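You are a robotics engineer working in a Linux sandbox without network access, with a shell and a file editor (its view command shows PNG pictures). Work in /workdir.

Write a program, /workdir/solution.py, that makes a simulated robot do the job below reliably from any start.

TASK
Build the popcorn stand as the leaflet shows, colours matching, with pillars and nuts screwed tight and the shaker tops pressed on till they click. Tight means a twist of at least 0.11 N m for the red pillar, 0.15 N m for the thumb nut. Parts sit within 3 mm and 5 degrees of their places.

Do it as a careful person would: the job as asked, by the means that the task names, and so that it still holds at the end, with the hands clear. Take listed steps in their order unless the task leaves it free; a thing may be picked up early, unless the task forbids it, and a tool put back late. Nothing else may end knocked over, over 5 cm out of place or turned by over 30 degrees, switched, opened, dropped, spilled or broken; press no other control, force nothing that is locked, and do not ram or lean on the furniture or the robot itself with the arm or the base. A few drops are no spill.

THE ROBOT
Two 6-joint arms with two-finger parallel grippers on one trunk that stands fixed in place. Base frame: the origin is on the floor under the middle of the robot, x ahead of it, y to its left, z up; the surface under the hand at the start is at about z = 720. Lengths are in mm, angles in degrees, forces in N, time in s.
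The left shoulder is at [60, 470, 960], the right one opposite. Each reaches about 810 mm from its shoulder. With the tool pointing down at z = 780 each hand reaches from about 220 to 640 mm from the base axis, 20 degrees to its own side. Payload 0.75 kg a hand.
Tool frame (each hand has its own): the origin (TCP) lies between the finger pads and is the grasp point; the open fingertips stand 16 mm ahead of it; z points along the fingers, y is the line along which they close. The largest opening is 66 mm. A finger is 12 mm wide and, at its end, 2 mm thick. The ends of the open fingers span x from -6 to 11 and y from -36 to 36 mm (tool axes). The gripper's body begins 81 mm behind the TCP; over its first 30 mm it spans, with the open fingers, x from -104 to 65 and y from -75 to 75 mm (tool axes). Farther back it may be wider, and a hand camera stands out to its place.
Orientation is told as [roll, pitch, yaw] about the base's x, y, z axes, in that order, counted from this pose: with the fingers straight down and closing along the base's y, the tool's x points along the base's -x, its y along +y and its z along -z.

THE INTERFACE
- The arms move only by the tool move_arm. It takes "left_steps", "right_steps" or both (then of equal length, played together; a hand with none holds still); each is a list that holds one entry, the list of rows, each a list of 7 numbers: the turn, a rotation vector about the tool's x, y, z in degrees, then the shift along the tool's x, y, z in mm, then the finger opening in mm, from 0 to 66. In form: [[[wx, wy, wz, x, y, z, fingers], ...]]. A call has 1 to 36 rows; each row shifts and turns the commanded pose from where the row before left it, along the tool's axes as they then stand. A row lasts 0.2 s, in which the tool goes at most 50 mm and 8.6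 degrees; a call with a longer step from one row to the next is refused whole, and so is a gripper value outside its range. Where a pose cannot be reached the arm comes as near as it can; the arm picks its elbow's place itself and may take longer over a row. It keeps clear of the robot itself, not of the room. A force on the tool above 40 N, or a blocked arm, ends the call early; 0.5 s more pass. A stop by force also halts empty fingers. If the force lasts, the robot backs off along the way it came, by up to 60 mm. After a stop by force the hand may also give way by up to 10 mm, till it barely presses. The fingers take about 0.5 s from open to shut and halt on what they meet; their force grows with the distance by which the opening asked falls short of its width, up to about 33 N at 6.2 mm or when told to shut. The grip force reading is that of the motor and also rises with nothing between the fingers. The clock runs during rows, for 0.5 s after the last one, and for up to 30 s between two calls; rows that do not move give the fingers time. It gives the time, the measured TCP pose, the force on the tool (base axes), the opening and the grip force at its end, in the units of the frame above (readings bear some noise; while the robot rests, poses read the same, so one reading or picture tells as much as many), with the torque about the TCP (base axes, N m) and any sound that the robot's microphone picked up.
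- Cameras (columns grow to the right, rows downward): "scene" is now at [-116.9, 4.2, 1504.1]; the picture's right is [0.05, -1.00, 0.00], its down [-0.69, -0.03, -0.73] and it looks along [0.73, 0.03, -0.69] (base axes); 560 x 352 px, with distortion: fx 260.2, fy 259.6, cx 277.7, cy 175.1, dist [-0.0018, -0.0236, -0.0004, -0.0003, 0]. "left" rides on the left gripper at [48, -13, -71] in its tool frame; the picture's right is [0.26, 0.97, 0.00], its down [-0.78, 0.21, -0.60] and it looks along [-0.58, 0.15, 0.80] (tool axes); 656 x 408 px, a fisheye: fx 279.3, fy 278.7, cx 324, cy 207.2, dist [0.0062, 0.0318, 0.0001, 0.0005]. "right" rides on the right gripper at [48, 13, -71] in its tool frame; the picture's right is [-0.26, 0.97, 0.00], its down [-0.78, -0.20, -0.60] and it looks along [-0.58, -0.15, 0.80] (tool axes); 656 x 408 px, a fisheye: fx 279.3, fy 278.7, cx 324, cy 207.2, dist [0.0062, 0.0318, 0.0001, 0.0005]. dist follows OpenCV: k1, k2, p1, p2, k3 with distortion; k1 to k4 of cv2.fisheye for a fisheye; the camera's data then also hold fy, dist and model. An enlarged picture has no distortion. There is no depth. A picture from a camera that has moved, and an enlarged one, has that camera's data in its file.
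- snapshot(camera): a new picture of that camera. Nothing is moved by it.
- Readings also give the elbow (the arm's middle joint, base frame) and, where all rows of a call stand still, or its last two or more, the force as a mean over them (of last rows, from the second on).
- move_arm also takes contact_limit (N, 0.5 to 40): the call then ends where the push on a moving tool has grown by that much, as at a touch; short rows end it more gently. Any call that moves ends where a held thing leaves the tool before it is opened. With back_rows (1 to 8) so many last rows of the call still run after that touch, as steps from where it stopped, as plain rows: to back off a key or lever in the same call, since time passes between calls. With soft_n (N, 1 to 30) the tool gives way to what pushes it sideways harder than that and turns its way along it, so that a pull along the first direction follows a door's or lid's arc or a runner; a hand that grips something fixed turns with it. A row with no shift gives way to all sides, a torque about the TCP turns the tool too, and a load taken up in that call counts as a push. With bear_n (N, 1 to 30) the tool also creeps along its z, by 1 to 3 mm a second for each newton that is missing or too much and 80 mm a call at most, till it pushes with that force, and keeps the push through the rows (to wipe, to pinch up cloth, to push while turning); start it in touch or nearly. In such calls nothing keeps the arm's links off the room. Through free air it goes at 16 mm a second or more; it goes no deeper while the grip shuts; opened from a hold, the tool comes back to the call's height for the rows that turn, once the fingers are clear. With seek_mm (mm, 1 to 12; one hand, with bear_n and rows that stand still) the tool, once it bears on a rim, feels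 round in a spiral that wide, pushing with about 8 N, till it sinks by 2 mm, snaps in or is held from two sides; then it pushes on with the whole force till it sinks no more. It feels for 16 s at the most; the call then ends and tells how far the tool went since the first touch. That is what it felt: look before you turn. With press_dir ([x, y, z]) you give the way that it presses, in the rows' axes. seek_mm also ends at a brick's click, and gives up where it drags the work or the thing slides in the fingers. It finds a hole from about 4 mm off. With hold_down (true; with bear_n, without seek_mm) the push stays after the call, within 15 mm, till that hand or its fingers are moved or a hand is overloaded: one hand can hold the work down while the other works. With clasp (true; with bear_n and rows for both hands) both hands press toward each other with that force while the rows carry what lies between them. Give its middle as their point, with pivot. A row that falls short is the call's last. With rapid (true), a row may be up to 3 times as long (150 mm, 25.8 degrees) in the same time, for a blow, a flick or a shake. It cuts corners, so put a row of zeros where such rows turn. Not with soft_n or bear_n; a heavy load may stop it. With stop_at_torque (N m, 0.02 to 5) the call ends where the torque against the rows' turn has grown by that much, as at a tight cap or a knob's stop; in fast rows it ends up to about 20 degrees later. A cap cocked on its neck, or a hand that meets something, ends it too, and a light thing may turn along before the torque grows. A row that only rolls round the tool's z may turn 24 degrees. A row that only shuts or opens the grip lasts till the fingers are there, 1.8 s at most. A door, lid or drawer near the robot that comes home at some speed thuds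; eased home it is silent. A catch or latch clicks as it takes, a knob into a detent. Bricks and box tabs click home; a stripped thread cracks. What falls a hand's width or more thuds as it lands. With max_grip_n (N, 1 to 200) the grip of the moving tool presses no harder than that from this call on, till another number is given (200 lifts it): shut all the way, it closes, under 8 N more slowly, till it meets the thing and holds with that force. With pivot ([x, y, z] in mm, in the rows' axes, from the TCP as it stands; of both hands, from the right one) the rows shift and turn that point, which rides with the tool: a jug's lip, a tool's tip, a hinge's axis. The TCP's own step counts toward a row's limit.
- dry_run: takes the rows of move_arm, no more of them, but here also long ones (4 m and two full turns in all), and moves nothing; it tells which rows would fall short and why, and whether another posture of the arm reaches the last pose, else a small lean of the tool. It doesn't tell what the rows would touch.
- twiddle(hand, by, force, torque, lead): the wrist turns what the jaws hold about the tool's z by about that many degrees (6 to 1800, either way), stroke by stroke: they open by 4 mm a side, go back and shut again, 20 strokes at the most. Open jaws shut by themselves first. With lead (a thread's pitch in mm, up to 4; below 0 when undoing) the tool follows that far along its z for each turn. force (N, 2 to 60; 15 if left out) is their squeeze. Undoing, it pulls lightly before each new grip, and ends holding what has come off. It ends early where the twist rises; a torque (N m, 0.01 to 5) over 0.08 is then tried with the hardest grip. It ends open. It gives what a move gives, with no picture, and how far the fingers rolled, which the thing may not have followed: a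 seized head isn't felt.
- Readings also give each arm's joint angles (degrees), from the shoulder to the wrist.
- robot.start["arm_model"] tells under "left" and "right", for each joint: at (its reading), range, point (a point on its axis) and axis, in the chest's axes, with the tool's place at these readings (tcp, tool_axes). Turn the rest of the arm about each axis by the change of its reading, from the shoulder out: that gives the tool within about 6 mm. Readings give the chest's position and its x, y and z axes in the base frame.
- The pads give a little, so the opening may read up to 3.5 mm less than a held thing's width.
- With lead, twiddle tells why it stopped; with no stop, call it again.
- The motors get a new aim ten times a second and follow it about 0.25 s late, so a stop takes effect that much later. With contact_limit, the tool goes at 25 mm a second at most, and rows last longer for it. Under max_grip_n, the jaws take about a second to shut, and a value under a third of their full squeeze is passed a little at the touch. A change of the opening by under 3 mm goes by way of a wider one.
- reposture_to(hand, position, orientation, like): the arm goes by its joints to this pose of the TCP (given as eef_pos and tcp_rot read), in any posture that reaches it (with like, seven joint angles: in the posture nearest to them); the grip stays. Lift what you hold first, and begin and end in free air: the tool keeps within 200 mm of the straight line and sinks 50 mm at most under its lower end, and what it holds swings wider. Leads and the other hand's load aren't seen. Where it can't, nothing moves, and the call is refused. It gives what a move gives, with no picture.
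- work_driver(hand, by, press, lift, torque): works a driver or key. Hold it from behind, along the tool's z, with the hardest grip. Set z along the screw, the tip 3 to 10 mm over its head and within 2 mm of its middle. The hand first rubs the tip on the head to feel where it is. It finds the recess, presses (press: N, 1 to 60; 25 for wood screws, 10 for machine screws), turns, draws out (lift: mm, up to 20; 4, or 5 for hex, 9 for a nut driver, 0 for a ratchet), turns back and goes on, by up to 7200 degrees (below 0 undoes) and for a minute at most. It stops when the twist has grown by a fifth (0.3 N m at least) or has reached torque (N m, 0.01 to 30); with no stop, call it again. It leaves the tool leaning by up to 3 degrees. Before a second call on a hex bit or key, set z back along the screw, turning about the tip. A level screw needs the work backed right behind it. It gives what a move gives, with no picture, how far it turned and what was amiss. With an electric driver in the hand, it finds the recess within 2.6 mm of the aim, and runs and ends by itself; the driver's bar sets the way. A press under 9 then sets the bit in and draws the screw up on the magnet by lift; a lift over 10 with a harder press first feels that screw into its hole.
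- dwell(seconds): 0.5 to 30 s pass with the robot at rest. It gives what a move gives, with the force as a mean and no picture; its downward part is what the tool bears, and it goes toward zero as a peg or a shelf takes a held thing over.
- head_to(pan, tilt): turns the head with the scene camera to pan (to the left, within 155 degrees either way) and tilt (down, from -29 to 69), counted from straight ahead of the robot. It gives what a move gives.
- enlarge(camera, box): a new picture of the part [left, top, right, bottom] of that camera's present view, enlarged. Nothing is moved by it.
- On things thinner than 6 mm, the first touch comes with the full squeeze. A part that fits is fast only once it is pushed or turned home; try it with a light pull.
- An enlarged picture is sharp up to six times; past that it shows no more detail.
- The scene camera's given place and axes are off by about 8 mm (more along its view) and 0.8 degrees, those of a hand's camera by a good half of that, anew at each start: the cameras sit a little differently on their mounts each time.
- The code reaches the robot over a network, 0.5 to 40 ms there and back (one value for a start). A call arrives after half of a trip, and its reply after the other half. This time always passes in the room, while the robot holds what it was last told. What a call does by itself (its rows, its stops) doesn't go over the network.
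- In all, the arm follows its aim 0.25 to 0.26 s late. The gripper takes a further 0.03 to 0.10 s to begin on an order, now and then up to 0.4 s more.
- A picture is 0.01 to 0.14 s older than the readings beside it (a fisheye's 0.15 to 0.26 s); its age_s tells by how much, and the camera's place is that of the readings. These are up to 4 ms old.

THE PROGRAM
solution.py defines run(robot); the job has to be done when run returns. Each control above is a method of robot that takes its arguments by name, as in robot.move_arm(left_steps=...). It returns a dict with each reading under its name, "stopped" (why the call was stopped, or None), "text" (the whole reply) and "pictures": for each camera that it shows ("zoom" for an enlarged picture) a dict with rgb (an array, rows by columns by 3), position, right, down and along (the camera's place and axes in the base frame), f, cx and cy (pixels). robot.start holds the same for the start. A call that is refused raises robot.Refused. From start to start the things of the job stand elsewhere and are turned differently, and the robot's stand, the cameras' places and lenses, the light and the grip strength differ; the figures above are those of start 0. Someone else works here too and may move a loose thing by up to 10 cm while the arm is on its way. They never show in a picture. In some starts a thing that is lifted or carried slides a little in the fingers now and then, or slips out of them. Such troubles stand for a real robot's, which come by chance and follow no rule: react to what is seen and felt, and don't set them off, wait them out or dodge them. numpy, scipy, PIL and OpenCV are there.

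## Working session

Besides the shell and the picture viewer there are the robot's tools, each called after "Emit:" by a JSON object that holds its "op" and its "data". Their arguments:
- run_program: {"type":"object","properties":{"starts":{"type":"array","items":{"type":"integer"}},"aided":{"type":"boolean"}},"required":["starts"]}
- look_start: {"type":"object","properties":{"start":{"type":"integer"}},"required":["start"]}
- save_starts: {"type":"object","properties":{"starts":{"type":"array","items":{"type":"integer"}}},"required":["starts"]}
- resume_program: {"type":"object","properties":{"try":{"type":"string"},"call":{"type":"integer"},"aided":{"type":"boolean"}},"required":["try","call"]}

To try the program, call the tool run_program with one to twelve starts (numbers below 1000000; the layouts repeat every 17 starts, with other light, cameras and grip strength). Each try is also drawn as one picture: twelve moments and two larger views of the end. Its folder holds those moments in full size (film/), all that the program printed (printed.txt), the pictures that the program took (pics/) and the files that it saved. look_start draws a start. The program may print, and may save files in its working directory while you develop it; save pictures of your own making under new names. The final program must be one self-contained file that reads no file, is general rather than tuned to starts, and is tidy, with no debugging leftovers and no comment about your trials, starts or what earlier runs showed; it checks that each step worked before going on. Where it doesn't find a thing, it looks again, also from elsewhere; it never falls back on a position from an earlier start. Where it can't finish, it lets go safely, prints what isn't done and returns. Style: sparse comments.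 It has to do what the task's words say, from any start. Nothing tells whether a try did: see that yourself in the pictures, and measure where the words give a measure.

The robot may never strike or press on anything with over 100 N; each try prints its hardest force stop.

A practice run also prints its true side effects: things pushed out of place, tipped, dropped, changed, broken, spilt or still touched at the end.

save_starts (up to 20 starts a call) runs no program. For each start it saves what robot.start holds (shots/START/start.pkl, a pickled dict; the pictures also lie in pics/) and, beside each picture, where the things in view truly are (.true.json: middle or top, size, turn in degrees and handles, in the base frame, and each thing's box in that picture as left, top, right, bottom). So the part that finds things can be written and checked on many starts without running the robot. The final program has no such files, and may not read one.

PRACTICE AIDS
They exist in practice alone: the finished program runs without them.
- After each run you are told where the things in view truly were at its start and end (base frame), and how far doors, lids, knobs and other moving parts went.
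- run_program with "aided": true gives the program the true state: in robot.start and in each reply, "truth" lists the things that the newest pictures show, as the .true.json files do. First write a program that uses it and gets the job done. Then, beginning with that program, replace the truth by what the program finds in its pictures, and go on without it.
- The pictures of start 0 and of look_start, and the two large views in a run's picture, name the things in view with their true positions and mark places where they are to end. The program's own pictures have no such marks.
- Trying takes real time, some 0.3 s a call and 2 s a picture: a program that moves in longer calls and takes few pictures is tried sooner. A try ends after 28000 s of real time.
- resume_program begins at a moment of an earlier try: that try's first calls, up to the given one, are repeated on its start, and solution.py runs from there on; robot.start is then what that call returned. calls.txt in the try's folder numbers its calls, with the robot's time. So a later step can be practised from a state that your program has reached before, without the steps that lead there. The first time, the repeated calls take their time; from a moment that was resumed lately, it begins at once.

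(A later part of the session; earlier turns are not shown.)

```bash
cd /workdir; cat src/c_vision.py; cat src/dbg.py; cat lg.sh mv.sh sm.py
```

```text
# ------------------------------------------------------------------ vision

def sample(image, uv):
    flat = np.float32(uv).reshape(-1, 2)
    padded = np.resize(flat, (len(flat) // 512 + 1, 512, 2))
    values = cv2.remap(image, padded, None, cv2.INTER_LINEAR).reshape(-1, *image.shape[2:])
    return values[:len(flat)].reshape(*uv.shape[:-1], *image.shape[2:])


def blur(image, sigma):
    return cv2.GaussianBlur(image, (0, 0), sigma)


def ramp(value, low, high):
    return np.clip((value - low) / (high - low), 0, 1)


class View:
    """A picture with its camera; channels are log brightness and two colour ratios."""

    def __init__(self, picture, eye, R, hidden=None):
        self.eye, self.R, self.rgb = eye, R, picture['rgb']
        self.focus = vec(picture['f'], picture.get('fy', picture['f']))
        self.centre = vec(picture['cx'], picture['cy'])
        self.fisheye = picture['dist'] if picture.get('model') == 'fisheye' else None
        r, g, b = cv2.split(np.log(blur(np.float32(self.rgb), 0.7) + 8))
        self.image = cv2.merge([(r + g + b) / 3, 2.5 * (r - g), 1.5 * (b - g)])
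        self.mask = np.ones_like(r) if hidden is None else np.float32(~hidden)
        if self.fisheye is not None:
            v, u = np.indices(r.shape)
            self.mask *= np.hypot(u - self.centre[0], v - self.centre[1]) < 1.13 * self.focus[0]
        self.mask[[0, -1]] = self.mask[:, [0, -1]] = 0
        self.mask = cv2.erode(self.mask, np.ones((5, 5)))
        gx, gy = (cv2.Sobel(blur(self.image, 0.8), -1, *d) / 8 for d in ((1, 0), (0, 1)))
        flow = cv2.merge([(gx * gx - gy * gy).sum(2), 2 * (gx * gy).sum(2)])
        self.faint = 0.008 + 1.5 * np.sqrt(np.median(norm(flow)[self.mask > 0]))
        self.flow = np.float32(flow / (norm(flow)[..., None] + self.faint ** 2))

    def project(self, P, eye=None, R=None):
        d = (P - (self.eye if eye is None else eye)) @ (self.R if R is None else R)
        if self.fisheye is None:
            return d[..., :2] / np.maximum(d[..., 2:], 1) * self.focus + self.centre
        r = np.hypot(d[..., :1], d[..., 1:2]) + 1e-9
        a = np.arctan2(r, d[..., 2:])
        bent = a * np.polyval([*self.fisheye[::-1], 1], np.minimum(a * a, 2))
        return d[..., :2] * (bent / r) * self.focus + self.centre

    def normals(self, points, ways):
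        uv = self.project(points)
        along = unit(self.project(points + 0.1 * ways) - uv)
        return uv, along[..., ::-1] * [1, -1]

    def cover(self, points):
        """Leaves the convex hull of these points out of all fits."""
        hull = cv2.convexHull(np.int32(self.project(points)))
        cv2.fillConvexPoly(self.mask, hull, 0)
        cv2.polylines(self.mask, [hull], True, 0, 9)

    @cached_property
    def fields(self):
        return {sigma: blur(self.flow * self.mask[..., None], sigma) for sigma in (1.5, 3)}

    def scale(self, P):
        """Roughly the pixels per mm at P."""
        return self.focus[0] / (norm(P - self.eye) if self.fisheye is not None
                                else (P - self.eye) @ self.R[:, 2])

    def agreement(self, sigma, points, ways, moved):
        """How well edges run along an outline, for each moved copy of its points."""
        n = self.normals(points, ways)[1]
        doubled = np.float32(np.c_[n[:, 0] ** 2 - n[:, 1] ** 2, 2 * n[:, 0] * n[:, 1]])
        return sample(self.fields[sigma], self.project(moved)).reshape(len(moved), -1) @ doubled.ravel()

    def match(self, points, ways, reach):
        """Finds an edge across each outline point: points, pixels, normals, weights."""
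        shown = sample(self.mask, self.project(points)) > 0.99
        points = points[shown]
        uv, n = self.normals(points, ways[shown])
        steps = np.arange(-reach - 1, reach + 1.01, 0.5)
        across = uv[:, None] + n[:, None] * steps[:, None]
        along = n[:, None, ::-1] * [1.5, -1.5]
        strip = sum(sample(self.image, across + k * along) for k in (-1, 0, 1)) / 3
        G = norm(strip[:, 2:] - strip[:, :-2])
        a, b, c, steps = G[:, :-2], G[:, 1:-1], G[:, 2:], steps[2:-2]
        doubled = np.c_[n[:, 0] ** 2 - n[:, 1] ** 2, 2 * n[:, 0] * n[:, 1]]
        aligned = (unit(sample(self.flow, across[:, 2:-2])) * doubled[:, None]).sum(2)
        strength = b * b / (b * b + self.faint ** 2) * ramp(aligned, 0.2, 0.8)
        strength *= (b >= a) & (b > c) & (sample(self.mask, across[:, 2:-2]) > 0.99)
        liked = strength * b ** 0.3 * np.exp(-0.5 * (steps / reach) ** 2)
        best = np.arange(len(points)), liked.argmax(1)
        bend = np.minimum(a[best] - 2 * b[best] + c[best], -1e-9)
        offset = steps[best[1]] + 0.25 * np.clip((a[best] - c[best]) / bend, -1, 1)
        return points, uv + n * offset[:, None], n, strength[best]

    @cached_property
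    def cast(self):
        """The camera's colour cast, judged by the table top."""
        return np.median(self.image[self.mask > 0], 0) - [0, 0.2, -0.27]

    @cached_property
    def colours(self):
        """How much each pixel looks red, yellow, blue or like varnished wood."""
        _, red, blue = cv2.split((self.image - self.cast) / [1, 2.5, 1.5])
        maps = {'red': ramp(red, 0.25, 0.5) * ramp(red + 1.5 * blue, 0, 0.2),
                'yellow': ramp(-blue - 0.5 * red, 0.4, 0.6) * ramp(-blue - 2 * red, -0.05, 0.15),
                'blue': ramp(blue - red, 0.3, 0.5) * ramp(blue, 0.08, 0.2),
                'wood': ramp(red, 0.14, 0.28) * ramp(-blue - red, -0.2, -0.05)}
        maps['wood'] *= 1 - maps['yellow']
        return {name: np.float32(image * self.mask) for name, image in maps.items()}


def overhead(views):
    """Blends pictures taken from one place into a view straight down, a pixel a mm."""
    (x0, y0), (x1, y1) = AREA[0] - [50, 100], AREA[1] + [130, 50]
    eye, height = views[0].eye, TABLE + 15
    P = grid(np.arange(x1, x0, -1), np.arange(y1, y0, -1), [height]).reshape(int(x1 - x0), -1, 3)
    rgb, total = np.zeros(P.shape), np.zeros(P.shape[:2])
    for view in views:
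        uv = view.project(P)
        weight = np.maximum(np.minimum(uv, vec(*view.mask.shape[::-1]) - 1 - uv), 0).prod(2)
        rgb[weight > 0] += sample(view.rgb, uv[weight > 0]) * weight[weight > 0, None]
        total += weight
    picture = {'rgb': np.uint8(rgb / (total[..., None] + 1e-9) + 0.5),
               'f': eye[2] - height, 'cx': y1 - eye[1], 'cy': x1 - eye[0]}
    return View(picture, eye, np.c_[-Y, -X, -Z], hidden=total == 0)


def adjust(misses, weights, x, spread, scale):
    """Robust least squares for parameters that are 0 within `spread` beforehand."""
    for _ in range(2):
        r = misses(x)
        J = np.array([misses(x + step) - r for step in 1e-3 * np.eye(len(x))]).T / 1e-3
        change = np.zeros(len(x))
        for _ in range(5):
            w = weights / (1 + ((r + J @ change) / scale) ** 2)
            change = -np.linalg.solve(J.T @ (w[:, None] * J) + np.diag(spread ** -2.0),
                                      J.T @ (w * r) + x / spread ** 2)
        x = x + change
    return x


def off_edge(view, found, P=None, eye=None, R=None):
    points, pixels, normals, _ = found
    return ((view.project(points if P is None else P, eye, R) - pixels) * normals).sum(1)


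def likeness(thing, views, others=()):
    """The share of a thing's visible outline that lies on edges in the pictures."""
    good = count = 0
    for view in views:
        found = view.match(*thing.outline(view.eye, others), 2)
        slack = max(1.0, 0.5 * view.scale(thing.middle))
        good += (found[3] * ramp(-abs(off_edge(view, found)) / slack, -1.5, -0.75)).sum()
        count += len(found[0])
    return good / max(count, 25)


def fit(thing, views, spread, others=(), frame=np.eye(3), pivot=None, tries=400):
    """Fits a thing's outline to pictures.

    `spread` tells how far it may shift along and turn about the axes of `frame`.
    Gives the fitted thing and its likeness.
    """
    spread = np.maximum(vec(*spread), 1e-3)
    pivot = thing.middle if pivot is None else pivot

    def turned(x):
        return rot(x[..., 3:] @ frame.T)

    def moved(P, x):
        shift = pivot + x[..., :3] @ frame.T
        return (P - pivot) @ np.swapaxes(turned(x), -1, -2) + shift[..., None, :]

    def posed(x):
        return thing.at(moved(thing.p[None], x)[0], turned(x) @ thing.R)

    x = np.zeros(6)
    outlines = [thing.outline(view.eye, others) for view in views]
    if tries:
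        outlines = [(P[::len(P) // 100 + 1], T[::len(P) // 100 + 1]) for P, T in outlines]
        random, scatter = np.random.default_rng(0), np.diag(spread ** 2)
        for sigma, rounds in ((3, (4, 2, 1)), (1.5, (1, 1, 1, 1))):
            for more in rounds:
                xs = x + random.standard_normal((more * tries, 6)) @ np.linalg.cholesky(scatter).T
                score = sum(view.agreement(sigma, P, T, moved(P, xs))
                            for view, (P, T) in zip(views, outlines))
                best = xs[np.argsort(0.05 * norm(xs / spread) ** 2 - score)[:20]]
                x, scatter = best[0], (best - best[0]).T @ (best - best[0]) / 20
    for reach in (4, 3, 2, 1.5):
        now = posed(x)
        found = [view.match(*now.outline(view.eye, others), reach) for view in views]
        before = [thing.place(now.local(f[0])) for f in found]

        def misses(x):
            return np.concatenate([off_edge(view, f, moved(P, x))
                                   for view, f, P in zip(views, found, before)])
        x = adjust(misses, np.concatenate([f[3] for f in found]), x, spread, reach / 4)
    return posed(x), likeness(posed(x), views, others)


def clearest(views, thing, count, others=()):
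    """The pictures that show a thing largest and most nearly whole."""
    def worth(view):
        return sample(view.mask, view.project(thing.cloud)).mean() ** 2 * view.scale(thing.middle)
    views = [view for view in sorted(views, key=worth)[::-1][:count + 2] if worth(view) > 0.2]
    if others:
        views.sort(key=lambda view: -worth(view) * shown(thing, view, others))
    return views[:count]


def shown(thing, view, others):
    points = thing.outline(view.eye, others)[0]
    return sample(view.mask, view.project(points)).sum() / len(thing.outline(view.eye)[0])


def scan(views, poses, places, sigma, keep, tints=None):
    """The likeliest few of all the poses, each with its middle tried over all places."""
    hits, tiles = [], np.floor(places[:, :2] / (35 * sigma)) @ [1000, 1]
    for tile in np.unique(tiles):
        here = places[tiles == tile]
        shifts = (here - here.mean(0))[:, None]
        moved = [pose.at(pose.p + here.mean(0) - pose.middle * [1, 1, 0]) for pose in poses]
        used = clearest(views, moved[0], 3)
        for pose in moved:
            score = np.zeros(len(here))
            for view in used:
                P, T = pose.outline(view.eye)
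                P, T = P[::len(P) // 100 + 1], T[::len(P) // 100 + 1]
                score += view.agreement(sigma, P, T, P + shifts) / len(P) / len(used)
                if tints:
                    score += 0.3 * painted(pose, view, tints[view], shifts) / len(used)
            hits.append((score.max(), pose.at(pose.p + shifts[score.argmax(), 0])))
    best = []
    for _, pose in sorted(hits, key=lambda hit: -hit[0]):
        if len(best) < keep and all(norm(pose.cloud - b.cloud).max() > 10 * sigma for b in best):
            best.append(pose)
    return best


def painted(thing, view, tint, shifts=0, unseen=0):
    """How much of a round thing's coloured surface shows that colour; `unseen` if none is in view."""
    pixels = view.project(thing.place(thing.shape.paint) + shifts)
    facing = thing.shape.facing(thing.local(view.eye))
    share = sample(tint, pixels) @ facing / (0.3 if thing.shape is TUB else 0.5)
    return np.minimum((share + unseen) / (sample(view.mask, pixels) @ facing + 1), 1)


def may_be(thing, view):
    """How well a thing's colour agrees with a picture."""
    if isinstance(thing.shape, Plate):
        return 1
    return min(2 * painted(thing, view, view.colours[thing.colour], unseen=1), 1)


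def borrowed(thing, view, known):
    """The share of a nut's outline that runs along edges of plates, which look much like it."""
    if thing.shape is not NUT:
        return 0
    edges = [other.place(raised(other.shape.points, z)) for other in known
             if isinstance(other.shape, Plate) for z in (other.shape.bottom, other.shape.top)]
    pixels = view.project(thing.outline(view.eye)[0])
    apart = norm(pixels[:, None] - view.project(np.vstack(edges))).min(1)
    return (apart < 3 * view.scale(thing.middle)).mean()


def rested(thing, floor):
    return thing.at(thing.p + Z * (floor - thing.cloud[:, 2].min()))


def lying(shape, yaw):
    """The turn of a round thing on its side, with its top toward `yaw`."""
    (r0, z0), (r1, z1) = shape.profile[:2]
    return rz(yaw) @ ry(heading(vec(r1 - r0, z1 - z0)))


def find_plate(view, thing, yaws, low, high):
    places = grid(*map(np.arange, low, high, (5, 5)), [0])
    poses = [thing.at(thing.p, rz(yaw) @ thing.R) for yaw in yaws]
    fits = [fit(pose, [view], (4, 4, 0.5, 0, 0, 2), tries=100)[0]
            for pose in scan([view], poses, places, 3, 6)]
    fits = [fit(pose, [view], (4, 4, 4, 0.5, 0.5, 1), tries=0) for pose in fits]
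    return max(fits, key=lambda f: f[1])


def find_flat(views, thing, known, area):
    """Looks for a flat part that is turned about as it was, or else lies any way round."""
    places = grid(*map(np.arange, *area, (4, 4)), [0])
    best = thing, 0
    kept = [thing.at(thing.p, rz(yaw) @ thing.R) for yaw in range(-40, 41, 4)]
    fallen = [rested(thing.at(thing.p, rz(yaw)), TABLE + 4) for yaw in range(0, 360, 5)]
    for poses in (kept, fallen):
        for pose in scan(views[:1], poses, places, 3, 4) if best[1] < 0.5 else ():
            found = fit(pose, views, (4, 4, 4, 1, 1, 2), known, tries=100)
            if found[1] > best[1] and shown(found[0], views[0], known) > 0.5:
                best = found
    return best


def find_round(views, thing, known, area=AREA):
    """Looks for a round part, standing or lying, that is none of the known things."""
    places = grid(*map(np.arange, *area, (2, 2)), [0])
    places[:, 2] = floor_under(places, known)
    tints, lit = {}, False
    for view in views:
        tint = tints[view] = view.colours[thing.colour].copy()
        for other in known:
            if other.colour == thing.colour and (other.middle - view.eye) @ view.R[:, 2] > 0:
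                cv2.fillConvexPoly(tint, cv2.convexHull(np.int32(view.project(other.cloud))), 0)
        middles = view.project(places + Z * min(thing.shape.top / 2, 30))
        lit |= sample(blur(tint, 10), middles) > 0.04
    places = places[lit]
    for other in known:
        places = places[other.distance(places + 12 * Z) > 2]
    best = thing, 0
    for turns, odds in (([np.eye(3)], 1), (lying(thing.shape, np.arange(0, 360, 12)), 0.8)):
        poses = [rested(thing.at(thing.p, R), 0) for R in turns]
< truncated lines 319-320 >
..._near(pose, known):
                sight = pose.middle - views[0].eye
                guess = pose.at(pose.p + sight * (rested(pose, floor).p - pose.p)[2] / sight[2])
                found, score = fit(guess, views, leeway(pose, known, 3), known, tries=80)
                colour = max(painted(found, view, tints[view]) for view in views)
                share = max(shown(found, view, known) for view in views)
                sunk = (floor_under(found.cloud, known) - found.cloud[:, 2] > 4).mean()
                score -= max(min(borrowed(found, view, known) for view in views) - 0.2, 0)
                score *= odds * min(1.5 * colour, 1) * min(2 * share, 1) * (1 - sunk)
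                free = all(min(other.distance(found.middle), norm(other.middle - found.middle) - 9) > 3
                           for other in known)
                if score > best[1] and free:
                    best = found, score
        if best[1] > 0.7:
            break
    return best


def floors_near(thing, known):
    ring = raised(circle(0, 0, thing.shape.radius + 3, 12), 0)
    return np.unique(floor_under(thing.middle + ring, known))


def leeway(thing, known, shift):
    """How far a part at rest may be from where it is thought to be."""
    if isinstance(thing.shape, Plate):
        return shift, shift, 1.5, 1, 3 if thing.tilt > 45 else 1, 2
    lean = 1 if len(floors_near(thing, known)) == 1 else 14 if thing.shape.top < 30 else 4
    return shift, shift, 1.5, lean, lean, 5 if thing.tilt > 10 else 0


def floor_under(P, known):
    """The height of the table, or of the board, base or rack, under these points."""
    floor = np.full(P.shape[:-1], TABLE)
    for other in known:
        if (shape := other.shape) in (BOARD, BASE, RACK):
            level = other.p[2] if shape is RACK else TABLE
            x, y, _ = np.moveaxis(other.local(P * [1, 1, 0] + level * Z), -1, 0)
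            for figure, height in ((shape.whole, shape.floor), (shape.holed, shape.top)):
                if height:
                    floor = np.maximum(floor, (figure.distance(x, y) < 0) * (level + height))
    return floor


def hand_view(arm, picture):
    view = View(picture, *arm.camera(arm.raw, arm.errors))
    if arm.cast is not None:
        view.cast = arm.cast
    for side in (-1, 1):
        for z in range(16, -64, -10):
            view.cover(finger(vec(z + 1, z - 10), arm.width, side) @ arm.R.T + arm.p)
    return view


ARM_ERRORS = vec(1.5, 1.5, 1.5, 3, 3, 3, 4, 4, 5, 0.4, 0.4, 0.3, 5, 5, 5, 0.8, 0.8, 0.01)


def calibrate(arms, shots, top, base):
    """Fits the errors of both arms and of the scene camera to their pictures of the base.

    Gives the base, the scene camera's error and the likeness in each hand picture.
    """
    spread = np.r_[ARM_ERRORS, ARM_ERRORS, 8, 8, 8, 0.8, 0.8, 0.8, 30, 30, 0.1, 0.01, 0.01, 3]
    views, told = [view for _, _, view in shots] + [top], (top.eye, top.R)
    level = base.at(vec(*base.p[:2], TABLE), rz(heading(base.R[:, 0])))

    def cameras(x):
        hands = [arm.camera(raw, x[18 * arms.index(arm):][:18]) for arm, raw, _ in shots]
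        return hands + [(told[0] + x[36:39], rot(x[39:42]) @ told[1])]

    def placed(x):
        return level.at(level.p + x[42:45], rot(x[45:]) @ level.R)

    x = np.zeros(48)
    for doubt, scales in ((3.5, (40, 15, 6, 2, 1)), (1, (4, 2, 1)), (0, (0.5,)), (0, (0.4,))):
        seen = [fit(base, [view], doubt * vec(4, 4, 4, 1, 1, 1), pivot=view.eye, tries=200)
                if doubt else (base, likeness(base, [view])) for view in views[:-1]] + [(base, 1)]
        found = [view.match(*pose.outline(view.eye), 2) for view, (pose, _) in zip(views, seen)]
        points = [pose.local(f[0]) for f, (pose, _) in zip(found, seen)]
        weights = np.concatenate([f[3] * score ** 4 for f, (_, score) in zip(found, seen)])

        def misses(x):
            now = placed(x)
            return np.concatenate([off_edge(view, f, now.place(P), *camera)
                                   for view, f, P, camera in zip(views, found, points, cameras(x))])
        for scale in scales:
            x = adjust(misses, weights / max(scale, 1) ** 2, x, spread, scale)
        for view, camera in zip(views, cameras(x)):
            view.eye, view.R = camera
        base = placed(x)
        log('   calib', vec(*[s for _, s in seen]))
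    for arm, errors in zip(arms, x[:36].reshape(2, 18)):
        arm.correct(errors)
        arm.cast = np.median([view.cast for owner, _, view in shots if owner is arm], 0)
        log('   errors', errors)
    log('   scene', x[36:42])
    return base, x[36:42], vec(*[likeness(base, [view]) for view in views[:-1]])


def round_parts():
    parts = [Thing(f'{colour} {name}', shape, colour=colour) for name, shape in
             (('tub', TUB), ('shaker', SHAKER), ('top', TOP)) for colour in POCKETS]
    return parts + [Thing(f'{side} {name}', shape, colour=colour) for name, shape, colour in
                    (('pillar', PILLAR, 'red'), ('nut', NUT, 'wood')) for side in STUDS]


def find_fixtures(view):
    """Finds the rack and the sign, the two boards and the leaflet."""
    def find(name, shape, height, lean, low, high):
        thing, score = find_plate(view, Thing(name, shape, Z * (TABLE + height), rx(lean)),
                                  range(-102, -77, 4), low, high)
        log('   found', name, thing.p.round(), round(heading(thing.R[:, 0]), 1), round(score, 2))
        return thing
    rack = find('rack', RACK, 25, 0, (420, 60), (700, 440))
    left = fit(Thing('left board', BOARD, vec(*rack.p[:2], TABLE), rz(heading(rack.R[:, 0]))),
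               [view], (3, 3, 0, 0, 0, 1), [rack], tries=50)[0]
    sign = find('sign', SIGN, 9, 90, left.p[:2] + [70, -50], left.p[:2] + [150, 50])
    right = find('right board', BOARD, 0, 0, (450, -520), (660, -180))
    middle = (left.p[1] + right.p[1]) / 2
    leaflet = find('leaflet', LEAFLET, 0, 64, (720, middle - 20), (850, middle + 20))
    sign.colour, rack.colour = 'red', 'wood'
    holder = Thing('holder', Block(-30, -10, 0, 30, 10, 16), sign.p, rz(heading(sign.R[:, 0])))
    ribs = Thing('ribs', Block(-36, -50, 9, 36, 50, 20), left.p, left.R)
    prop = Thing('prop', Block(-210, 30, 0, 210, 200, 60), leaflet.p, rz(heading(leaflet.R[:, 0])))
    wall = Thing('wall', Block(-500, -100, 0, 1500, 0, 2000), Y * (middle - TABLE_WIDTH / 2 + 10))
    return [rack, sign, left, right, leaflet, holder, ribs, prop, wall,
            Thing('table', Block(100, -1000, 0, 1000, 1000, TABLE)),
            Thing('trunk', Block(-300, -600, 0, 175, 600, 830))]

import pickle, time, sys, traceback, base64
LOG = open('log.txt', 'w'); REC = open('rec.pkl', 'wb'); T0 = time.time()
np.set_printoptions(precision=2, suppress=True, linewidth=220)
G = dict(n=0, t=0, truth=[], setbacks=[])
def log(*a): print(*a, file=LOG, flush=True)
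KNOWN = ('stopped', 'text', 't', 'truth', 'pictures', 'chest position', 'chest axes', 'head pan, tilt')
SH = dict(BASE=BASE, RACK=RACK, SIGN=SIGN, BOARD=BOARD, LEAFLET=LEAFLET, PILLAR=PILLAR, NUT=NUT, TUB=TUB, SHAKER=SHAKER, TOP=TOP)
TN = {'blue tub': 'blue striped', 'red tub': 'red striped', 'yellow tub': 'yellow striped', 'blue shaker': 'salt', 'yellow shaker': 'cheese', 'red shaker': 'chilli', 'blue top': 'blue shaker top', 'red top': 'red shaker top', 'yellow top': 'yellow shaker top'}
def pack(x):
    if isinstance(x, Thing):
        s = next((k for k in SH if SH[k] is x.shape), None) or tuple(np.r_[x.shape.middle - x.shape.half, x.shape.middle + x.shape.half])
        return {'T': (x.name, s, x.p, x.R, x.colour)}
    if isinstance(x, View): return {'V': x.id}
    if isinstance(x, Grasp): return {'G': pack(list(x))}
    if isinstance(x, dict): return {k: pack(v) for k, v in x.items()}
    if isinstance(x, (list, tuple)): return [pack(v) for v in x]
    return x
def unpack(x):
    if isinstance(x, dict):
        if 'T' in x:
            n, s, p, R, c = x['T']; return Thing(n, SH[s] if isinstance(s, str) else Block(*s), p, R, c)
        if 'G' in x: return Grasp(*unpack(x['G']))
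        return {k: unpack(v) for k, v in x.items()}
    return [unpack(v) for v in x] if isinstance(x, list) else x
def rec(kind, **k): pickle.dump(pack(dict(k, kind=kind, n=G['n'])), REC); REC.flush()
def true_of(thing):
    c = [t for t in G['truth'] if TN.get(thing.name, thing.name.split()[-1]) in t['name']]
    return min(c, key=lambda t: norm(thing.middle - t['centre'])) if c else None
def err(thing):
    t = true_of(thing)
    if not t: return ''
    d = thing.middle + 5.5 * Z * (thing.shape is BASE) - t['centre']
    return 'ERR %s tilt %s' % (d.round(1), t['tilt']) + (' yaw %.1f' % wrap(heading(thing.R[:, 0]) - t['yaw']) if isinstance(thing.shape, Plate) else '')
def log_move(A, n):
    r = A.reply; f = sys._getframe(2); names = []
    while f and len(names) < 2:
        if f.f_code.co_name not in ('follow', 'send', 'move'): names.append(f.f_code.co_name)
        f = f.f_back
    x = {k: v for k, v in r.items() if k not in KNOWN and not k.startswith(('left_', 'right_')) and 'joints allow' not in k and k != 'stops so far'}
    log('    .', G['n'], A.side[0], '<'.join(names), n, 't', r['t'], 'p', A.p.round(1), 'z', np.degrees(A.R[:2, 2]).round(1), 'q6 %.0f' % A.q[5], 'F', A.force, 'T', A.torque, 'w', A.width, r[A.side + '_grasp_force'], r['stopped'] or '', x or '')
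    rec('move', side=A.side, who=names, aim=A.aim, raw=A.raw, bias=A.bias, force=A.force, torque=A.torque, p=A.p, R=A.R, width=A.width)
def log_view(view, A):
    view.id = G['n']
    if A: rec('view', side=A.side, raw=A.raw, eye=view.eye, Rc=view.R, p=A.p, R=A.R, width=A.width, errors=A.errors, truth=G['truth'])
    else:
        cv2.imwrite('top%d.png' % view.id, view.rgb[..., ::-1]); rec('top', eye=view.eye, Rc=view.R, f=view.focus[0], c=view.centre, truth=G['truth'])
def log_calibration(B, shots, top, base, scores):
    log('  calibrated', scores, base.p, err(base)); rec('cal', top=top, eye=top.eye, Rc=top.R, base=base, shots=[s[2] for s in shots], errors=[a.errors for a in B.arms])
def log_spot(B, views, thing, known, area, found, score):
    log('  spot', G['n'], thing.name, '%.2f' % score, found.middle.round(1), 'tilt %.0f' % found.tilt, err(found))
    rec('spot', views=views, thing=thing, known=known, area=area, found=found, score=score, true=true_of(found))
def log_fit(B, views, thing, spread, known, options, found, score):
    who = sys._getframe(2).f_code.co_name
    log('   fit', G['n'], who, thing.name, '%.2f' % score, 'd', (found.middle - thing.middle).round(1), 'r', rotvec(found.R @ thing.R.T).round(1), err(found))
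    rec('fit', who=who, views=views, thing=thing, spread=spread, known=known, options=options, found=found, score=score, true=true_of(found))
def log_setback(B, e):
    log('SETBACK', G['n'], e); G['setbacks'].append('%d %s' % (G['n'], e))
    if len(G['setbacks']) > G.get('most', 8): raise KeyboardInterrupt
def log_step(B, *a):
    log('STEP', G['n'], 't', G['t'], 'real', round(time.time() - T0), *a)
    rec('state', step=a, B={k: v for k, v in vars(B).items() if k not in ('robot', 'arms', 'left', 'right', 'takers', 'get_bearings', 'build')},
        arms=[{k: v for k, v in vars(A).items() if k not in ('robot', 'reply')} for A in B.arms])
    if a[-1] == G.get('until'): raise KeyboardInterrupt
class Counted:
    def __init__(s, robot): s.r = robot; s.start = dict(robot.start); s.Refused = robot.Refused; G['truth'] = s.start.get('truth', [])
    def __getattr__(s, k):
        def call(**kw):
            r = getattr(s.r, k)(**kw); G['n'] += 1; G['t'] = r.get('t', G['t']); G['truth'] = r.get('truth', []); return r
        return call
real_run, real_init = run, Builder.__init__
def run(robot):
    robot = Counted(robot)
    if G.get('state'):
        S = unpack(pickle.loads(base64.b64decode(G['state']))); G['n'] = S['n']
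        robot.start['pictures'] = {s: dict(right=X, down=Y, along=Z) for s in ('left', 'right')}
        if 'left_eef_pos' not in robot.start: robot.start.update({k: v for k, v in robot.dwell(seconds=0.5).items() if k != 'pictures'})
        def init(B, r):
            real_init(B, r); vars(B).update(S['B'])
            for A, a in zip(B.arms, S['arms']): vars(A).update(a, adrift=True)
            def get_bearings(): pass
            B.get_bearings = get_bearings
            if G.get('test'): B.build = lambda: G['test'](B)
        Builder.__init__ = init
    elif G.get('test'): Builder.build = G['test']
    try: real_run(robot)
    except KeyboardInterrupt: pass
    except Exception: log(traceback.format_exc()); print(traceback.format_exc()[-300:])
    log('END', G['n'], G['t'], round(time.time() - T0)); print('t', G['t'], G['setbacks'])
# lg.sh RUN [from to] : non-move lines ; lm.sh for moves
f=$(ls -d runs/$1* | head -1)/log.txt
awk -v a=${2:-0} -v b=${3:-999999} -v m=${M:-0} '$1=="."{n=$2; if(!m) next} n>=a&&n<=b' $f | tr -s ' ' | sed 's/\[ /[/g; s/ \]/]/g; s/np.float64//g; s/array//g; s/\.\([] ]\)/\1/g' | cut -c1-${W:-170}
# compact moves
M=1 W=400 bash lg.sh $1 $2 $3 | grep -v "look<" | sed -E 's/ t [0-9.]+ p / /; s/; the commanded pose is now the measured one//; s/ \((left|right) hand\)//; s/stopped_at/st/; s/ tilt 0//' | cut -c1-${W:-190}
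"""sm.py RUN : one line per step"""
import sys,glob,re
for d in sorted(glob.glob('runs/%s*'%sys.argv[1])):
    print('==',d); cur=None; out=[]
    for l in open(d+'/log.txt'):
        w=l.split()
        if not w: continue
        if w[0]=='STEP': cur=['%s %s@%s'%(' '.join(w[7:]) or w[6],w[1],w[3].split('.')[0])]; out.append(cur)
        elif w[0]=='insert':
            if cur[-1].startswith('peck'): cur.pop()
            cur.append('peck%d'%(1+int(re.search(r' (\d+) \[',l).group(1))))
        elif w[0]=='shift': cur.append('shift(%s)'%re.match(r'\s*shift ([a-z ]*?) (\(|None)',l).group(1)+'!'*('None' in l))
        elif w[0]=='drag': cur.append('drag')
        elif w[0]=='stroke':
            cur.append(w[-2][0]+w[-1])
        elif w[0]=='spot':
            s=float(re.search(r' (\d\.\d\d) ',l).group(1)); e=re.search(r'ERR \[(.*?)\]',l); e=max(abs(float(x)) for x in e.group(1).split()) if e else -1
            if (s<.5 or e>14) and sum(c.startswith('?') for c in cur)<4: cur.append('?%s:%s %.2f e%d'%(w[1],re.match(r'\s*spot \d+ ([a-z ]*)',l).group(1).strip(),s,e))
        elif w[0]=='on':
            n=re.findall(r'-?\d+\.\d*(?:e-?\d+)?',l); n=list(map(float,n))
            if (n[0]<.55 or max(map(abs,n[1:4]))>2.5 or n[4]>3) and not cur[0].startswith('review'): cur.append('seat %s (%.0f %.0f %.0f) a%.1f'%tuple(n[:5]))
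        elif w[0]=='doubtful': cur.append(l.strip())
        elif w[0]=='SETBACK': cur.append('**'+' '.join(w[1:])[:70])
        elif w[0]=='END': out.append([l.strip()])
        elif w[0]=='.' and 'stopped ' in l.replace('stopped_at','') and 'torque grew' not in l: cur.append('stop'+w[1])
        elif 'Error' in l: cur.append(l.strip())
    print(' | '.join(' '.join(c).replace(' peck1 ',' ').removesuffix(' peck1') for c in out))
```

```bash
cd /workdir; python sm.py 039_start7; bash mv.sh 039_start7 640 656; grep -n "^65[0-5]\b" runs/039_start7/calls.txt | cut -c1-400
```

```text
== runs/039_start7
get_bearings 0@0 | place_base 92@133 shift(yellow top) shift(right nut) drag drag | left pillar 221@287 T23.6 | right pillar 322@416 shift(right pillar) F23.6 T23.9 | rack 483@604 | left nut 529@650 F23.2 **653 row 1 steps farther than a row can; nothing moved | left nut 656@818 F23.9 **691 row 1 steps farther than a row can; nothing moved | left nut 694@863 F23.2 **728 row 1 steps farther than a row can; nothing moved | left nut 731@906 T22.4 | right nut 766@948 F22.4 **898 row 1 steps farther than a row can; nothing moved | right nut 901@1130 **921 the fingers did not shut on the right nut | right nut 924@1157 **943 the fingers did not shut on the right nut | right nut 946@1181 **966 the fingers did not shut on the right nut | right nut 969@1208 **993 row 1 steps farther than a row can; nothing moved | right nut 996@1233 **1016 the fingers did not shut on the right nut | right nut 1019@1258 **1038 the fingers did not shut on the right nut | right nut 1041@1284 T22.4 | sign 1079@1319 seat 0.98 (-0 0 -0) a3.5 | blue tub 1127@1369 ?1131:blue tub 0.33 e33 shift(blue tub) | yellow tub 1220@1471 | red tub 1271@1519 | blue shaker 1317@1567 shift(blue shaker) shift(blue shaker) |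 yellow shaker 1417@1681 | red shaker 1460@1730 | blue top 1502@1772 seat 0.93 (-0 0 0) a3.6 | yellow top 1547@1818 | red top 1592@1864 | review 1630@1901 doubtful set() | retire 1640@1919 | END 1641 1925.9 2558
  640 l fingers<regrip 2 [333.8 85.2 814.3] z [0.3 -0.4] q6 -135 F [2.1 -3.5 0.3] T [0.2 0.21 0.04] w 23.6 21.7 
  641 l roll<stroke 20 [333.6 84.5 814.5] z [0.3 -0.4] q6 -102 F [1.1 -0.3 0.7] T [0.06 0.04 -0.1] w 23.6 21.1 stopped in row 4: the torque grew by the amount asked {'stopped in row 4 (left 
  642 l let_go<regrip 1 [334.7 84.2 814.5] z [0.4 -0.7] q6 -102 F [2.2 -3.4 0.6] T [0.23 0.13 -0.15] w 23.6 21.3 
  643 l fingers<let_go 2 [335.4 83.1 814.7] z [0.7 -1] q6 -103 F [3.5 -4.6 -2.2] T [0.16 0.13 0.03] w 36.5 0.1 
  645 l roll<regrip 2 [335.6 83.1 814.8] z [0.7 -1.1] q6 -135 F [-0.6 1 -0.6] T [-0.13 -0.02 0.04] w 36.5 0.1 
 fit 647 regrip left nut 0.97 d [-0.6 1.9 -0.1] r [-0 0.2 0] ERR [-3 -0 0.4]
  648 l settle<regrip 1 [334.9 83.9 810.5] z [0.2 -0.3] q6 -135 F [-4.5 6.5 0.7] T [-0.14 -0.13 0.01] w 36.5 0.0 
  649 l settle<regrip 1 [334.7 84.3 810.5] z [0.1 -0.2] q6 -135 F [-3.1 4.6 1.8] T [-0.21 -0.08 0.01] w 36.5 0.0 
  650 l fingers<regrip 2 [335.1 84.5 810.5] z [0.4 0] q6 -135 F [-0.7 1.8 3.1] T [0 0.09 0.02] w 23.6 20.8 
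  651 l roll<stroke 6 [334.8 83.9 810.3] z [0.2 -0] q6 -111 F [-1.4 1.2 4.1] T [0.17 0.09 -0.07] w 23.2 21.2 
 stroke test False 23.2
  652 l let_go<regrip 1 [334.6 83.9 810.3] z [0.3 0.1] q6 -111 F [0.2 -0.9 0.4] T [-0.08 0.05 -0.02] w 23.2 21.2 
  653 l fingers<let_go 2 [335 84.1 810.4] z [0.4 0.1] q6 -111 F [-0.9 1.2 -1.1] T [-0.2 -0.08 0.02] w 36.1 0.0 
SETBACK 653 row 1 steps farther than a row can; nothing moved
  654 l let_go<recover 1 [335.3 83.6 810.3] z [0.5 -0.1] q6 -111 F [0 0.3 1.6] T [0.07 0.11 0.06] w 36.1 0.0 
  655 l fingers<let_go 2 [336.1 83.3 810.3] z [0.7 -0.1] q6 -111 F [0.1 0.2 1.2] T [0.16 0.17 0.02] w 48.3 0.1 
  656 l withdraw<recover 8 [333.7 82.6 861.4] z [0.1 -0.4] q6 -87 F [0.3 -1 -4.6] T [-0.09 -0.15 -0.06] w 48.3 0.1 
STEP 656 t 818.6 real 829 mount left nut
650:650 810.3 s move_arm
651:651 812.9 s move_arm
652:652 813.5 s move_arm
653:653 814.6 s move_arm
654:654 815.4 s move_arm
655:655 816.5 s move_arm
```

```bash
cd /workdir; bash mv.sh 039_start7 880 925
```

```text
  880 r fingers<regrip 2 [326 -158.8 814.5] z [-0.1 -0.1] q6 -135 F [3.6 4.2 2.1] T [-0.27 0.09 -0.03] w 23.9 21.1 
  881 r roll<stroke 20 [325.7 -157.7 814.5] z [0.1 0] q6 -91 F [-1.4 -0.3 -0.2] T [0.16 -0.14 -0.11] w 23.6 20.7 stopped in row 4: the torque grew by the amount asked {'stopped in row 4 (rig
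  882 r let_go<regrip 1 [325.8 -157.8 814.4] z [0.4 0.1] q6 -91 F [2.4 3.3 -2.4] T [-0.16 0.19 -0.14] w 23.6 21.2 
  883 r fingers<let_go 2 [327.2 -156.5 814.8] z [0.8 0.5] q6 -92 F [4.5 5.3 -3.3] T [-0.18 0.09 0.01] w 35.7 0.1 
  885 r roll<regrip 2 [327.7 -156 815] z [1 0.6] q6 -135 F [0 0.8 -0.3] T [0.05 -0.11 0.04] w 35.7 0.1 
 fit 888 regrip right nut 0.59 d [-0.7 -3.5 0.3] r [-0 -0 0] ERR [-4 -1.5 0.8]
  889 r settle<regrip 1 [326.7 -157.7 810.5] z [0.2 0.3] q6 -135 F [-2.8 -2.7 3.3] T [0.16 -0.16 0.03] w 35.7 0.0 
  890 r settle<regrip 1 [326.9 -158.1 810.5] z [0.4 -0] q6 -135 F [-3 -1.8 4.5] T [0.3 0.03 -0.04] w 36.1 0.7 
  891 r settle<regrip 1 [327 -158.2 810.6] z [0.4 -0.2] q6 -135 F [-2.9 -2.9 5.4] T [0.21 -0.1 0.06] w 35.7 0.4 
  892 r settle<regrip 1 [327 -158.3 810.5] z [0.1 0.1] q6 -136 F [0.4 0.6 5.5] T [0.17 -0.13 0.02] w 36.1 0.6 
  893 r settle<regrip 1 [327 -158.3 810.5] z [0.1 0.1] q6 -136 F [0.5 2.2 5.5] T [0.13 -0.06 0.05] w 36.1 0.9 
  894 r settle<regrip 1 [327 -158.4 810.5] z [0.1 0.1] q6 -136 F [-0.3 1.3 6.1] T [0.21 -0.07 0.02] w 36.1 0.1 
  895 r fingers<regrip 2 [327.3 -159.3 810.7] z [0 -0.1] q6 -136 F [-1.8 -0.4 7.5] T [0.19 -0.08 -0.07] w 22.4 20.5 
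  896 r roll<stroke 6 [327.2 -159.4 810.6] z [0.1 -0.2] q6 -113 F [2 4.4 7.2] T [-0.04 0.13 0.15] w 22.4 21.4 
 stroke test False 22.4
  897 r let_go<regrip 1 [327.1 -159.2 810.7] z [0.1 -0.2] q6 -113 F [4 5.8 -1.1] T [-0.04 -0.1 0.16] w 22.4 21.0 
  898 r fingers<let_go 2 [327.5 -160 810.6] z [0.1 -0.1] q6 -112 F [1.7 2 -0.7] T [0.08 -0.14 0.07] w 36.5 0.1 
SETBACK 898 row 1 steps farther than a row can; nothing moved
  899 r let_go<recover 1 [328.6 -159.8 810.6] z [0.2 0.1] q6 -112 F [0.5 0 2.1] T [-0.19 0.08 0.02] w 36.5 0.0 
  900 r fingers<let_go 2 [328.7 -160 810.5] z [0.3 0] q6 -112 F [-0.1 0.7 2.1] T [-0.03 0.1 -0.02] w 48.3 0.0 
  901 r withdraw<recover 8 [328 -163.1 860] z [0.4 -0.5] q6 -89 F [0.6 1.3 -4.8] T [0.19 -0.13 0] w 48.3 0.0 
STEP 901 t 1130.9 real 1190 mount right nut
  903 r travel<go 7 [267.6 -24.6 923.3] z [22.1 -3.5] q6 -84 F [-2.1 -8.3 -1.1] T [0.15 0.08 0.09] w 48.3 0.1 
 fit 905 spot base 0.86 d [4.6 0.2 -0.1] r [-0.3 0.4 -2.6] ERR [-4.2 -1.4 -0.6] yaw -0.2
 spot 905 base 0.86 [308.8 -40.4 729.9] ERR [-4.2 -1.4 -0.6] tilt 0 yaw -0.2
  906 r travel<go 5 [285.1 -107.5 888.8] z [28.3 -21.1] q6 -92 F [0.9 0.9 2.2] T [0.16 0.1 0.05] w 66.1 0.0 
 fit 909 sight base 0.82 d [0.2 0.2 0.6] r [-0 0.2 0.2] ERR [-4 -1.2 0.1] yaw 0.1
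 fit 909 sight rack 0.85 d [0.1 0 -0.1] r [-0.1 0 -0.1] ERR [-2.8 -1.2 0.8] yaw 0.0
 fit 909 on_seat right nut 0.82 d [0.6 -0.5 -0] r [-1.3 -0.4 0] ERR [-3.2 -1.3 1]
 fit 909 on_seat right nut 0.81 d [0.2 0.1 -3.7] r [-3 -2 0] ERR [-3.6 -0.7 2.4]
 on seat right nut 0.82 [0.6 -0.49 -0.03] 1.4
  910 r travel<go 8 [327.4 -160.5 877.8] z [0.3 0] q6 -138 F [6.3 6.2 -2.3] T [-0.17 0.08 0.02] w 66.1 0.1 
 fit 912 grip right nut 0.56 d [-0 -0.1 -0] r [-0.9 0.2 -0] ERR [-4.1 -1 0.5]
  913 r slide<grip 3 [326.7 -160.3 841.8] z [-0.1 -1] q6 -138 F [-0.3 0.3 2.5] T [-0.11 0.09 -0.03] w 66.1 0.1 
 fit 915 grip right nut 0.56 d [-0.3 0.7 0] r [10.6 23.4 -0] ERR [-4.5 -0.3 0.5]
  916 r fingers<grip 2 [326.6 -160 840.8] z [-0.1 -0.9] q6 -138 F [1.1 1.1 4.1] T [-0.15 0.19 -0.04] w 36.1 0.2 
  917 r slide<grip 4 [332.8 -161.7 812.7] z [-22.3 9.3] q6 -163 F [-6.1 -4.1 1.9] T [0.05 -0.18 -0.01] w 36.1 0.0 
  918 r settle<grip 1 [331.9 -161.2 812] z [-22.9 9.4] q6 -163 F [-5.8 -4.5 1.8] T [0.02 -0.22 0.04] w 36.1 0.1 
  919 r settle<grip 1 [330.9 -160.8 811.4] z [-23.1 8.8] q6 -163 F [-4.6 -4.9 2.2] T [0.12 -0.09 -0.05] w 36.1 0.1 
  920 r fingers<grip 2 [331.4 -161.6 811] z [-23.1 8.6] q6 -162 F [-3.6 -4.1 2.9] T [-0.23 -0.2 -0.17] w 29.3 20.9 
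  921 r fingers<grip 2 [331.1 -160.8 811.2] z [-23.2 8.8] q6 -163 F [0.4 -0.2 1.8] T [-0.15 0.12 0.07] w 36.5 0.0 
SETBACK 921 the fingers did not shut on the right nut
  922 r let_go<recover 1 [331.1 -160.8 811.2] z [-23.2 8.8] q6 -163 F [0.2 0.2 -1.5] T [-0.03 -0.04 -0.02] w 36.5 0.0 
  923 r fingers<let_go 2 [331.2 -160.8 811.3] z [-23.2 8.8] q6 -163 F [0.2 -0.1 -1.1] T [-0.03 -0.03 -0.01] w 48.3 0.1 
  924 r withdraw<recover 6 [353.5 -168.6 860.2] z [-23.2 9] q6 -162 F [0.8 1.8 -4.4] T [0.14 -0.16 -0.04] w 48.3 0.2 
STEP 924 t 1157.1 real 1240 mount right nut
```

```bash
cd /workdir; cat turn.py; python turn.py 039; python turn.py 038; python turn.py 036; ls runs/039_start7 | head -20; cat runs/039_start7/printed.txt | tail -30 | cut -c1-600
```

```text
"""turn.py RUN.. : true turn of screwed parts beyond whole turns"""
from lib import *
for a in sys.argv[1:]:
  for d in sorted(glob.glob('runs/%s*'%a)):
    R=Run(d[5:]); o=[]; F=re.findall(r'roll<st.* w \S+ (\S+)',open(d+'/log.txt').read()) if (re:=__import__('re')) else 0
    if not F: continue
    for name in list(SEATS)[:5]:
        if name=='rack': continue
        st=[s['n'] for s in R.of('state') if s['step'][-1]==name]
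        if not st: continue
        nx=next((s['n'] for s in R.of('state') if s['n']>st[-1]),9999)
        mv=[m for m in R.of('move') if st[0]<m['n']<nx and m['who'][0]=='roll']
        if not mv: continue
        ys=[]
        for r in R.of('view'):
            b=[t for t in r['truth'] if 'base' in t['name'] or 'rack' in t['name'] and t['centre'][2]>780]
            c=[t for t in r['truth'] if name.split()[1] in t['name'] and norm(vec(*t['centre'][:2])-mv[0]['p'][:2])<30]
            if b and c and st[0]<r['n']: ys.append((r['n'],c[0]['yaw']-b[0]['yaw']))
        y0=[y for n,y in ys if n<mv[0]['n']]; y1=[y for n,y in ys if n>mv[-1]['n']]
        T=sorted(m['torque'][2] for m in mv)
        if y0 and y1: o.append('%s %+d (%+d) T%.2f,%.2f'%(name[0]+name.split()[1][0],wrap(y0[-1]-y1[0]),wrap(y1[0]-y1[-1]),T[-1],T[-2]))
    print(d[5:],'F',F[0],' | '.join(o))
039_start52 F 32.9 lp +0 (+0) T0.39,0.07 | rp +0 (+0) T0.22,0.12 | ln +21 (+0) T0.30,0.11 | rn +22 (+0) T0.33,0.09
039_start62 F 27.8 lp -3 (+0) T0.19,0.09 | rp -1 (+0) T0.15,0.10 | ln +25 (-1) T0.35,0.34 | rn +34 (+0) T0.42,0.13
039_start7 F 20.6 lp +0 (-1) T0.20,0.08 | rp -1 (+0) T0.17,0.12 | ln +27 (+0) T0.34,0.32 | rn +33 (+0) T0.27,0.15
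pics 162 views 111
038_start63 F 20.9 lp -9 (+0) T0.05,0.05 | rp +57 (+0) T0.10,0.09
pics 168 views 117
038_start7 F 20.9 lp -6 (+0) T0.09,0.08 | rp -7 (+0) T0.13,0.11 | ln +26 (+0) T0.29,0.29
036_start51 F 29.1 lp +0 (-1) T0.34,0.23 | rp -1 (+1) T0.33,0.32 | ln +20 (+0) T0.26,0.26 | rn +20 (+0) T0.33,0.30
036_start54 F 33.5 lp +61 (+0) T0.30,0.25 | rp +0 (+0) T0.36,0.30 | ln +26 (+0) T0.37,0.32
036_start55 F 27.9 lp -1 (+0) T0.28,0.23 | rp +1 (-1) T0.35,0.30 | ln +19 (+0) T0.39,0.25 | rn +18 (+0) T0.33,0.33
036_start56 F 29.2 lp -148 (+0) T0.26,0.23 | rp +1 (-1) T0.33,0.27 | ln +18 (+0) T0.27,0.26
036_start57 F 31.3 lp +0 (+0) T0.31,0.30 | rp +0 (+0) T0.33,0.31 | ln +20 (+0) T0.30,0.28
036_start59 F 33.0 lp +1 (+0) T0.26,0.22 | rp -3 (+1) T0.30,0.30 | ln +20 (+1) T0.36,0.23 | rn +16 (+0) T0.29,0.26
036_start60 F 33.3 lp +1 (-1) T0.42,0.33 | rp +0 (-1) T0.32,0.21 | ln +27 (+0) T0.37,0.27 | rn +20 (+0) T0.20,0.18
036_start62 F 27.3 lp +0 (+1) T0.33,0.22 | rp +0 (+0) T0.32,0.29 | ln +18 (+0) T0.32,0.26
036_start63 F 21.1 lp +1 (+0) T0.25,0.25 | rp -1 (+0) T0.28,0.26 | ln +18 (+1) T0.33,0.31 | rn +18 (+0) T0.25,0.24
036_start7 F 21.1 lp +13 (+1) T0.20,0.17 | rp +1 (-1) T0.26,0.23 | ln +18 (+0) T0.22,0.20 | rn +8 (+1) T0.09,0.07
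calls.txt
film
film.png
log.txt
pics
printed.txt
rec.pkl
solution.py
top15.png
top165.png
top198.png
top92.png
t 1925.9 ['653 row 1 steps farther than a row can; nothing moved', '691 row 1 steps farther than a row can; nothing moved', '728 row 1 steps farther than a row can; nothing moved', '898 row 1 steps farther than a row can; nothing moved', '921 the fingers did not shut on the right nut', '943 the fingers did not shut on the right nut', '966 the fingers did not shut on the right nut', '993 row 1 steps farther than a row can; nothing moved', '1016 the fingers did not shut on the right nut', '1038 the fingers did not shut on the right nut']
```

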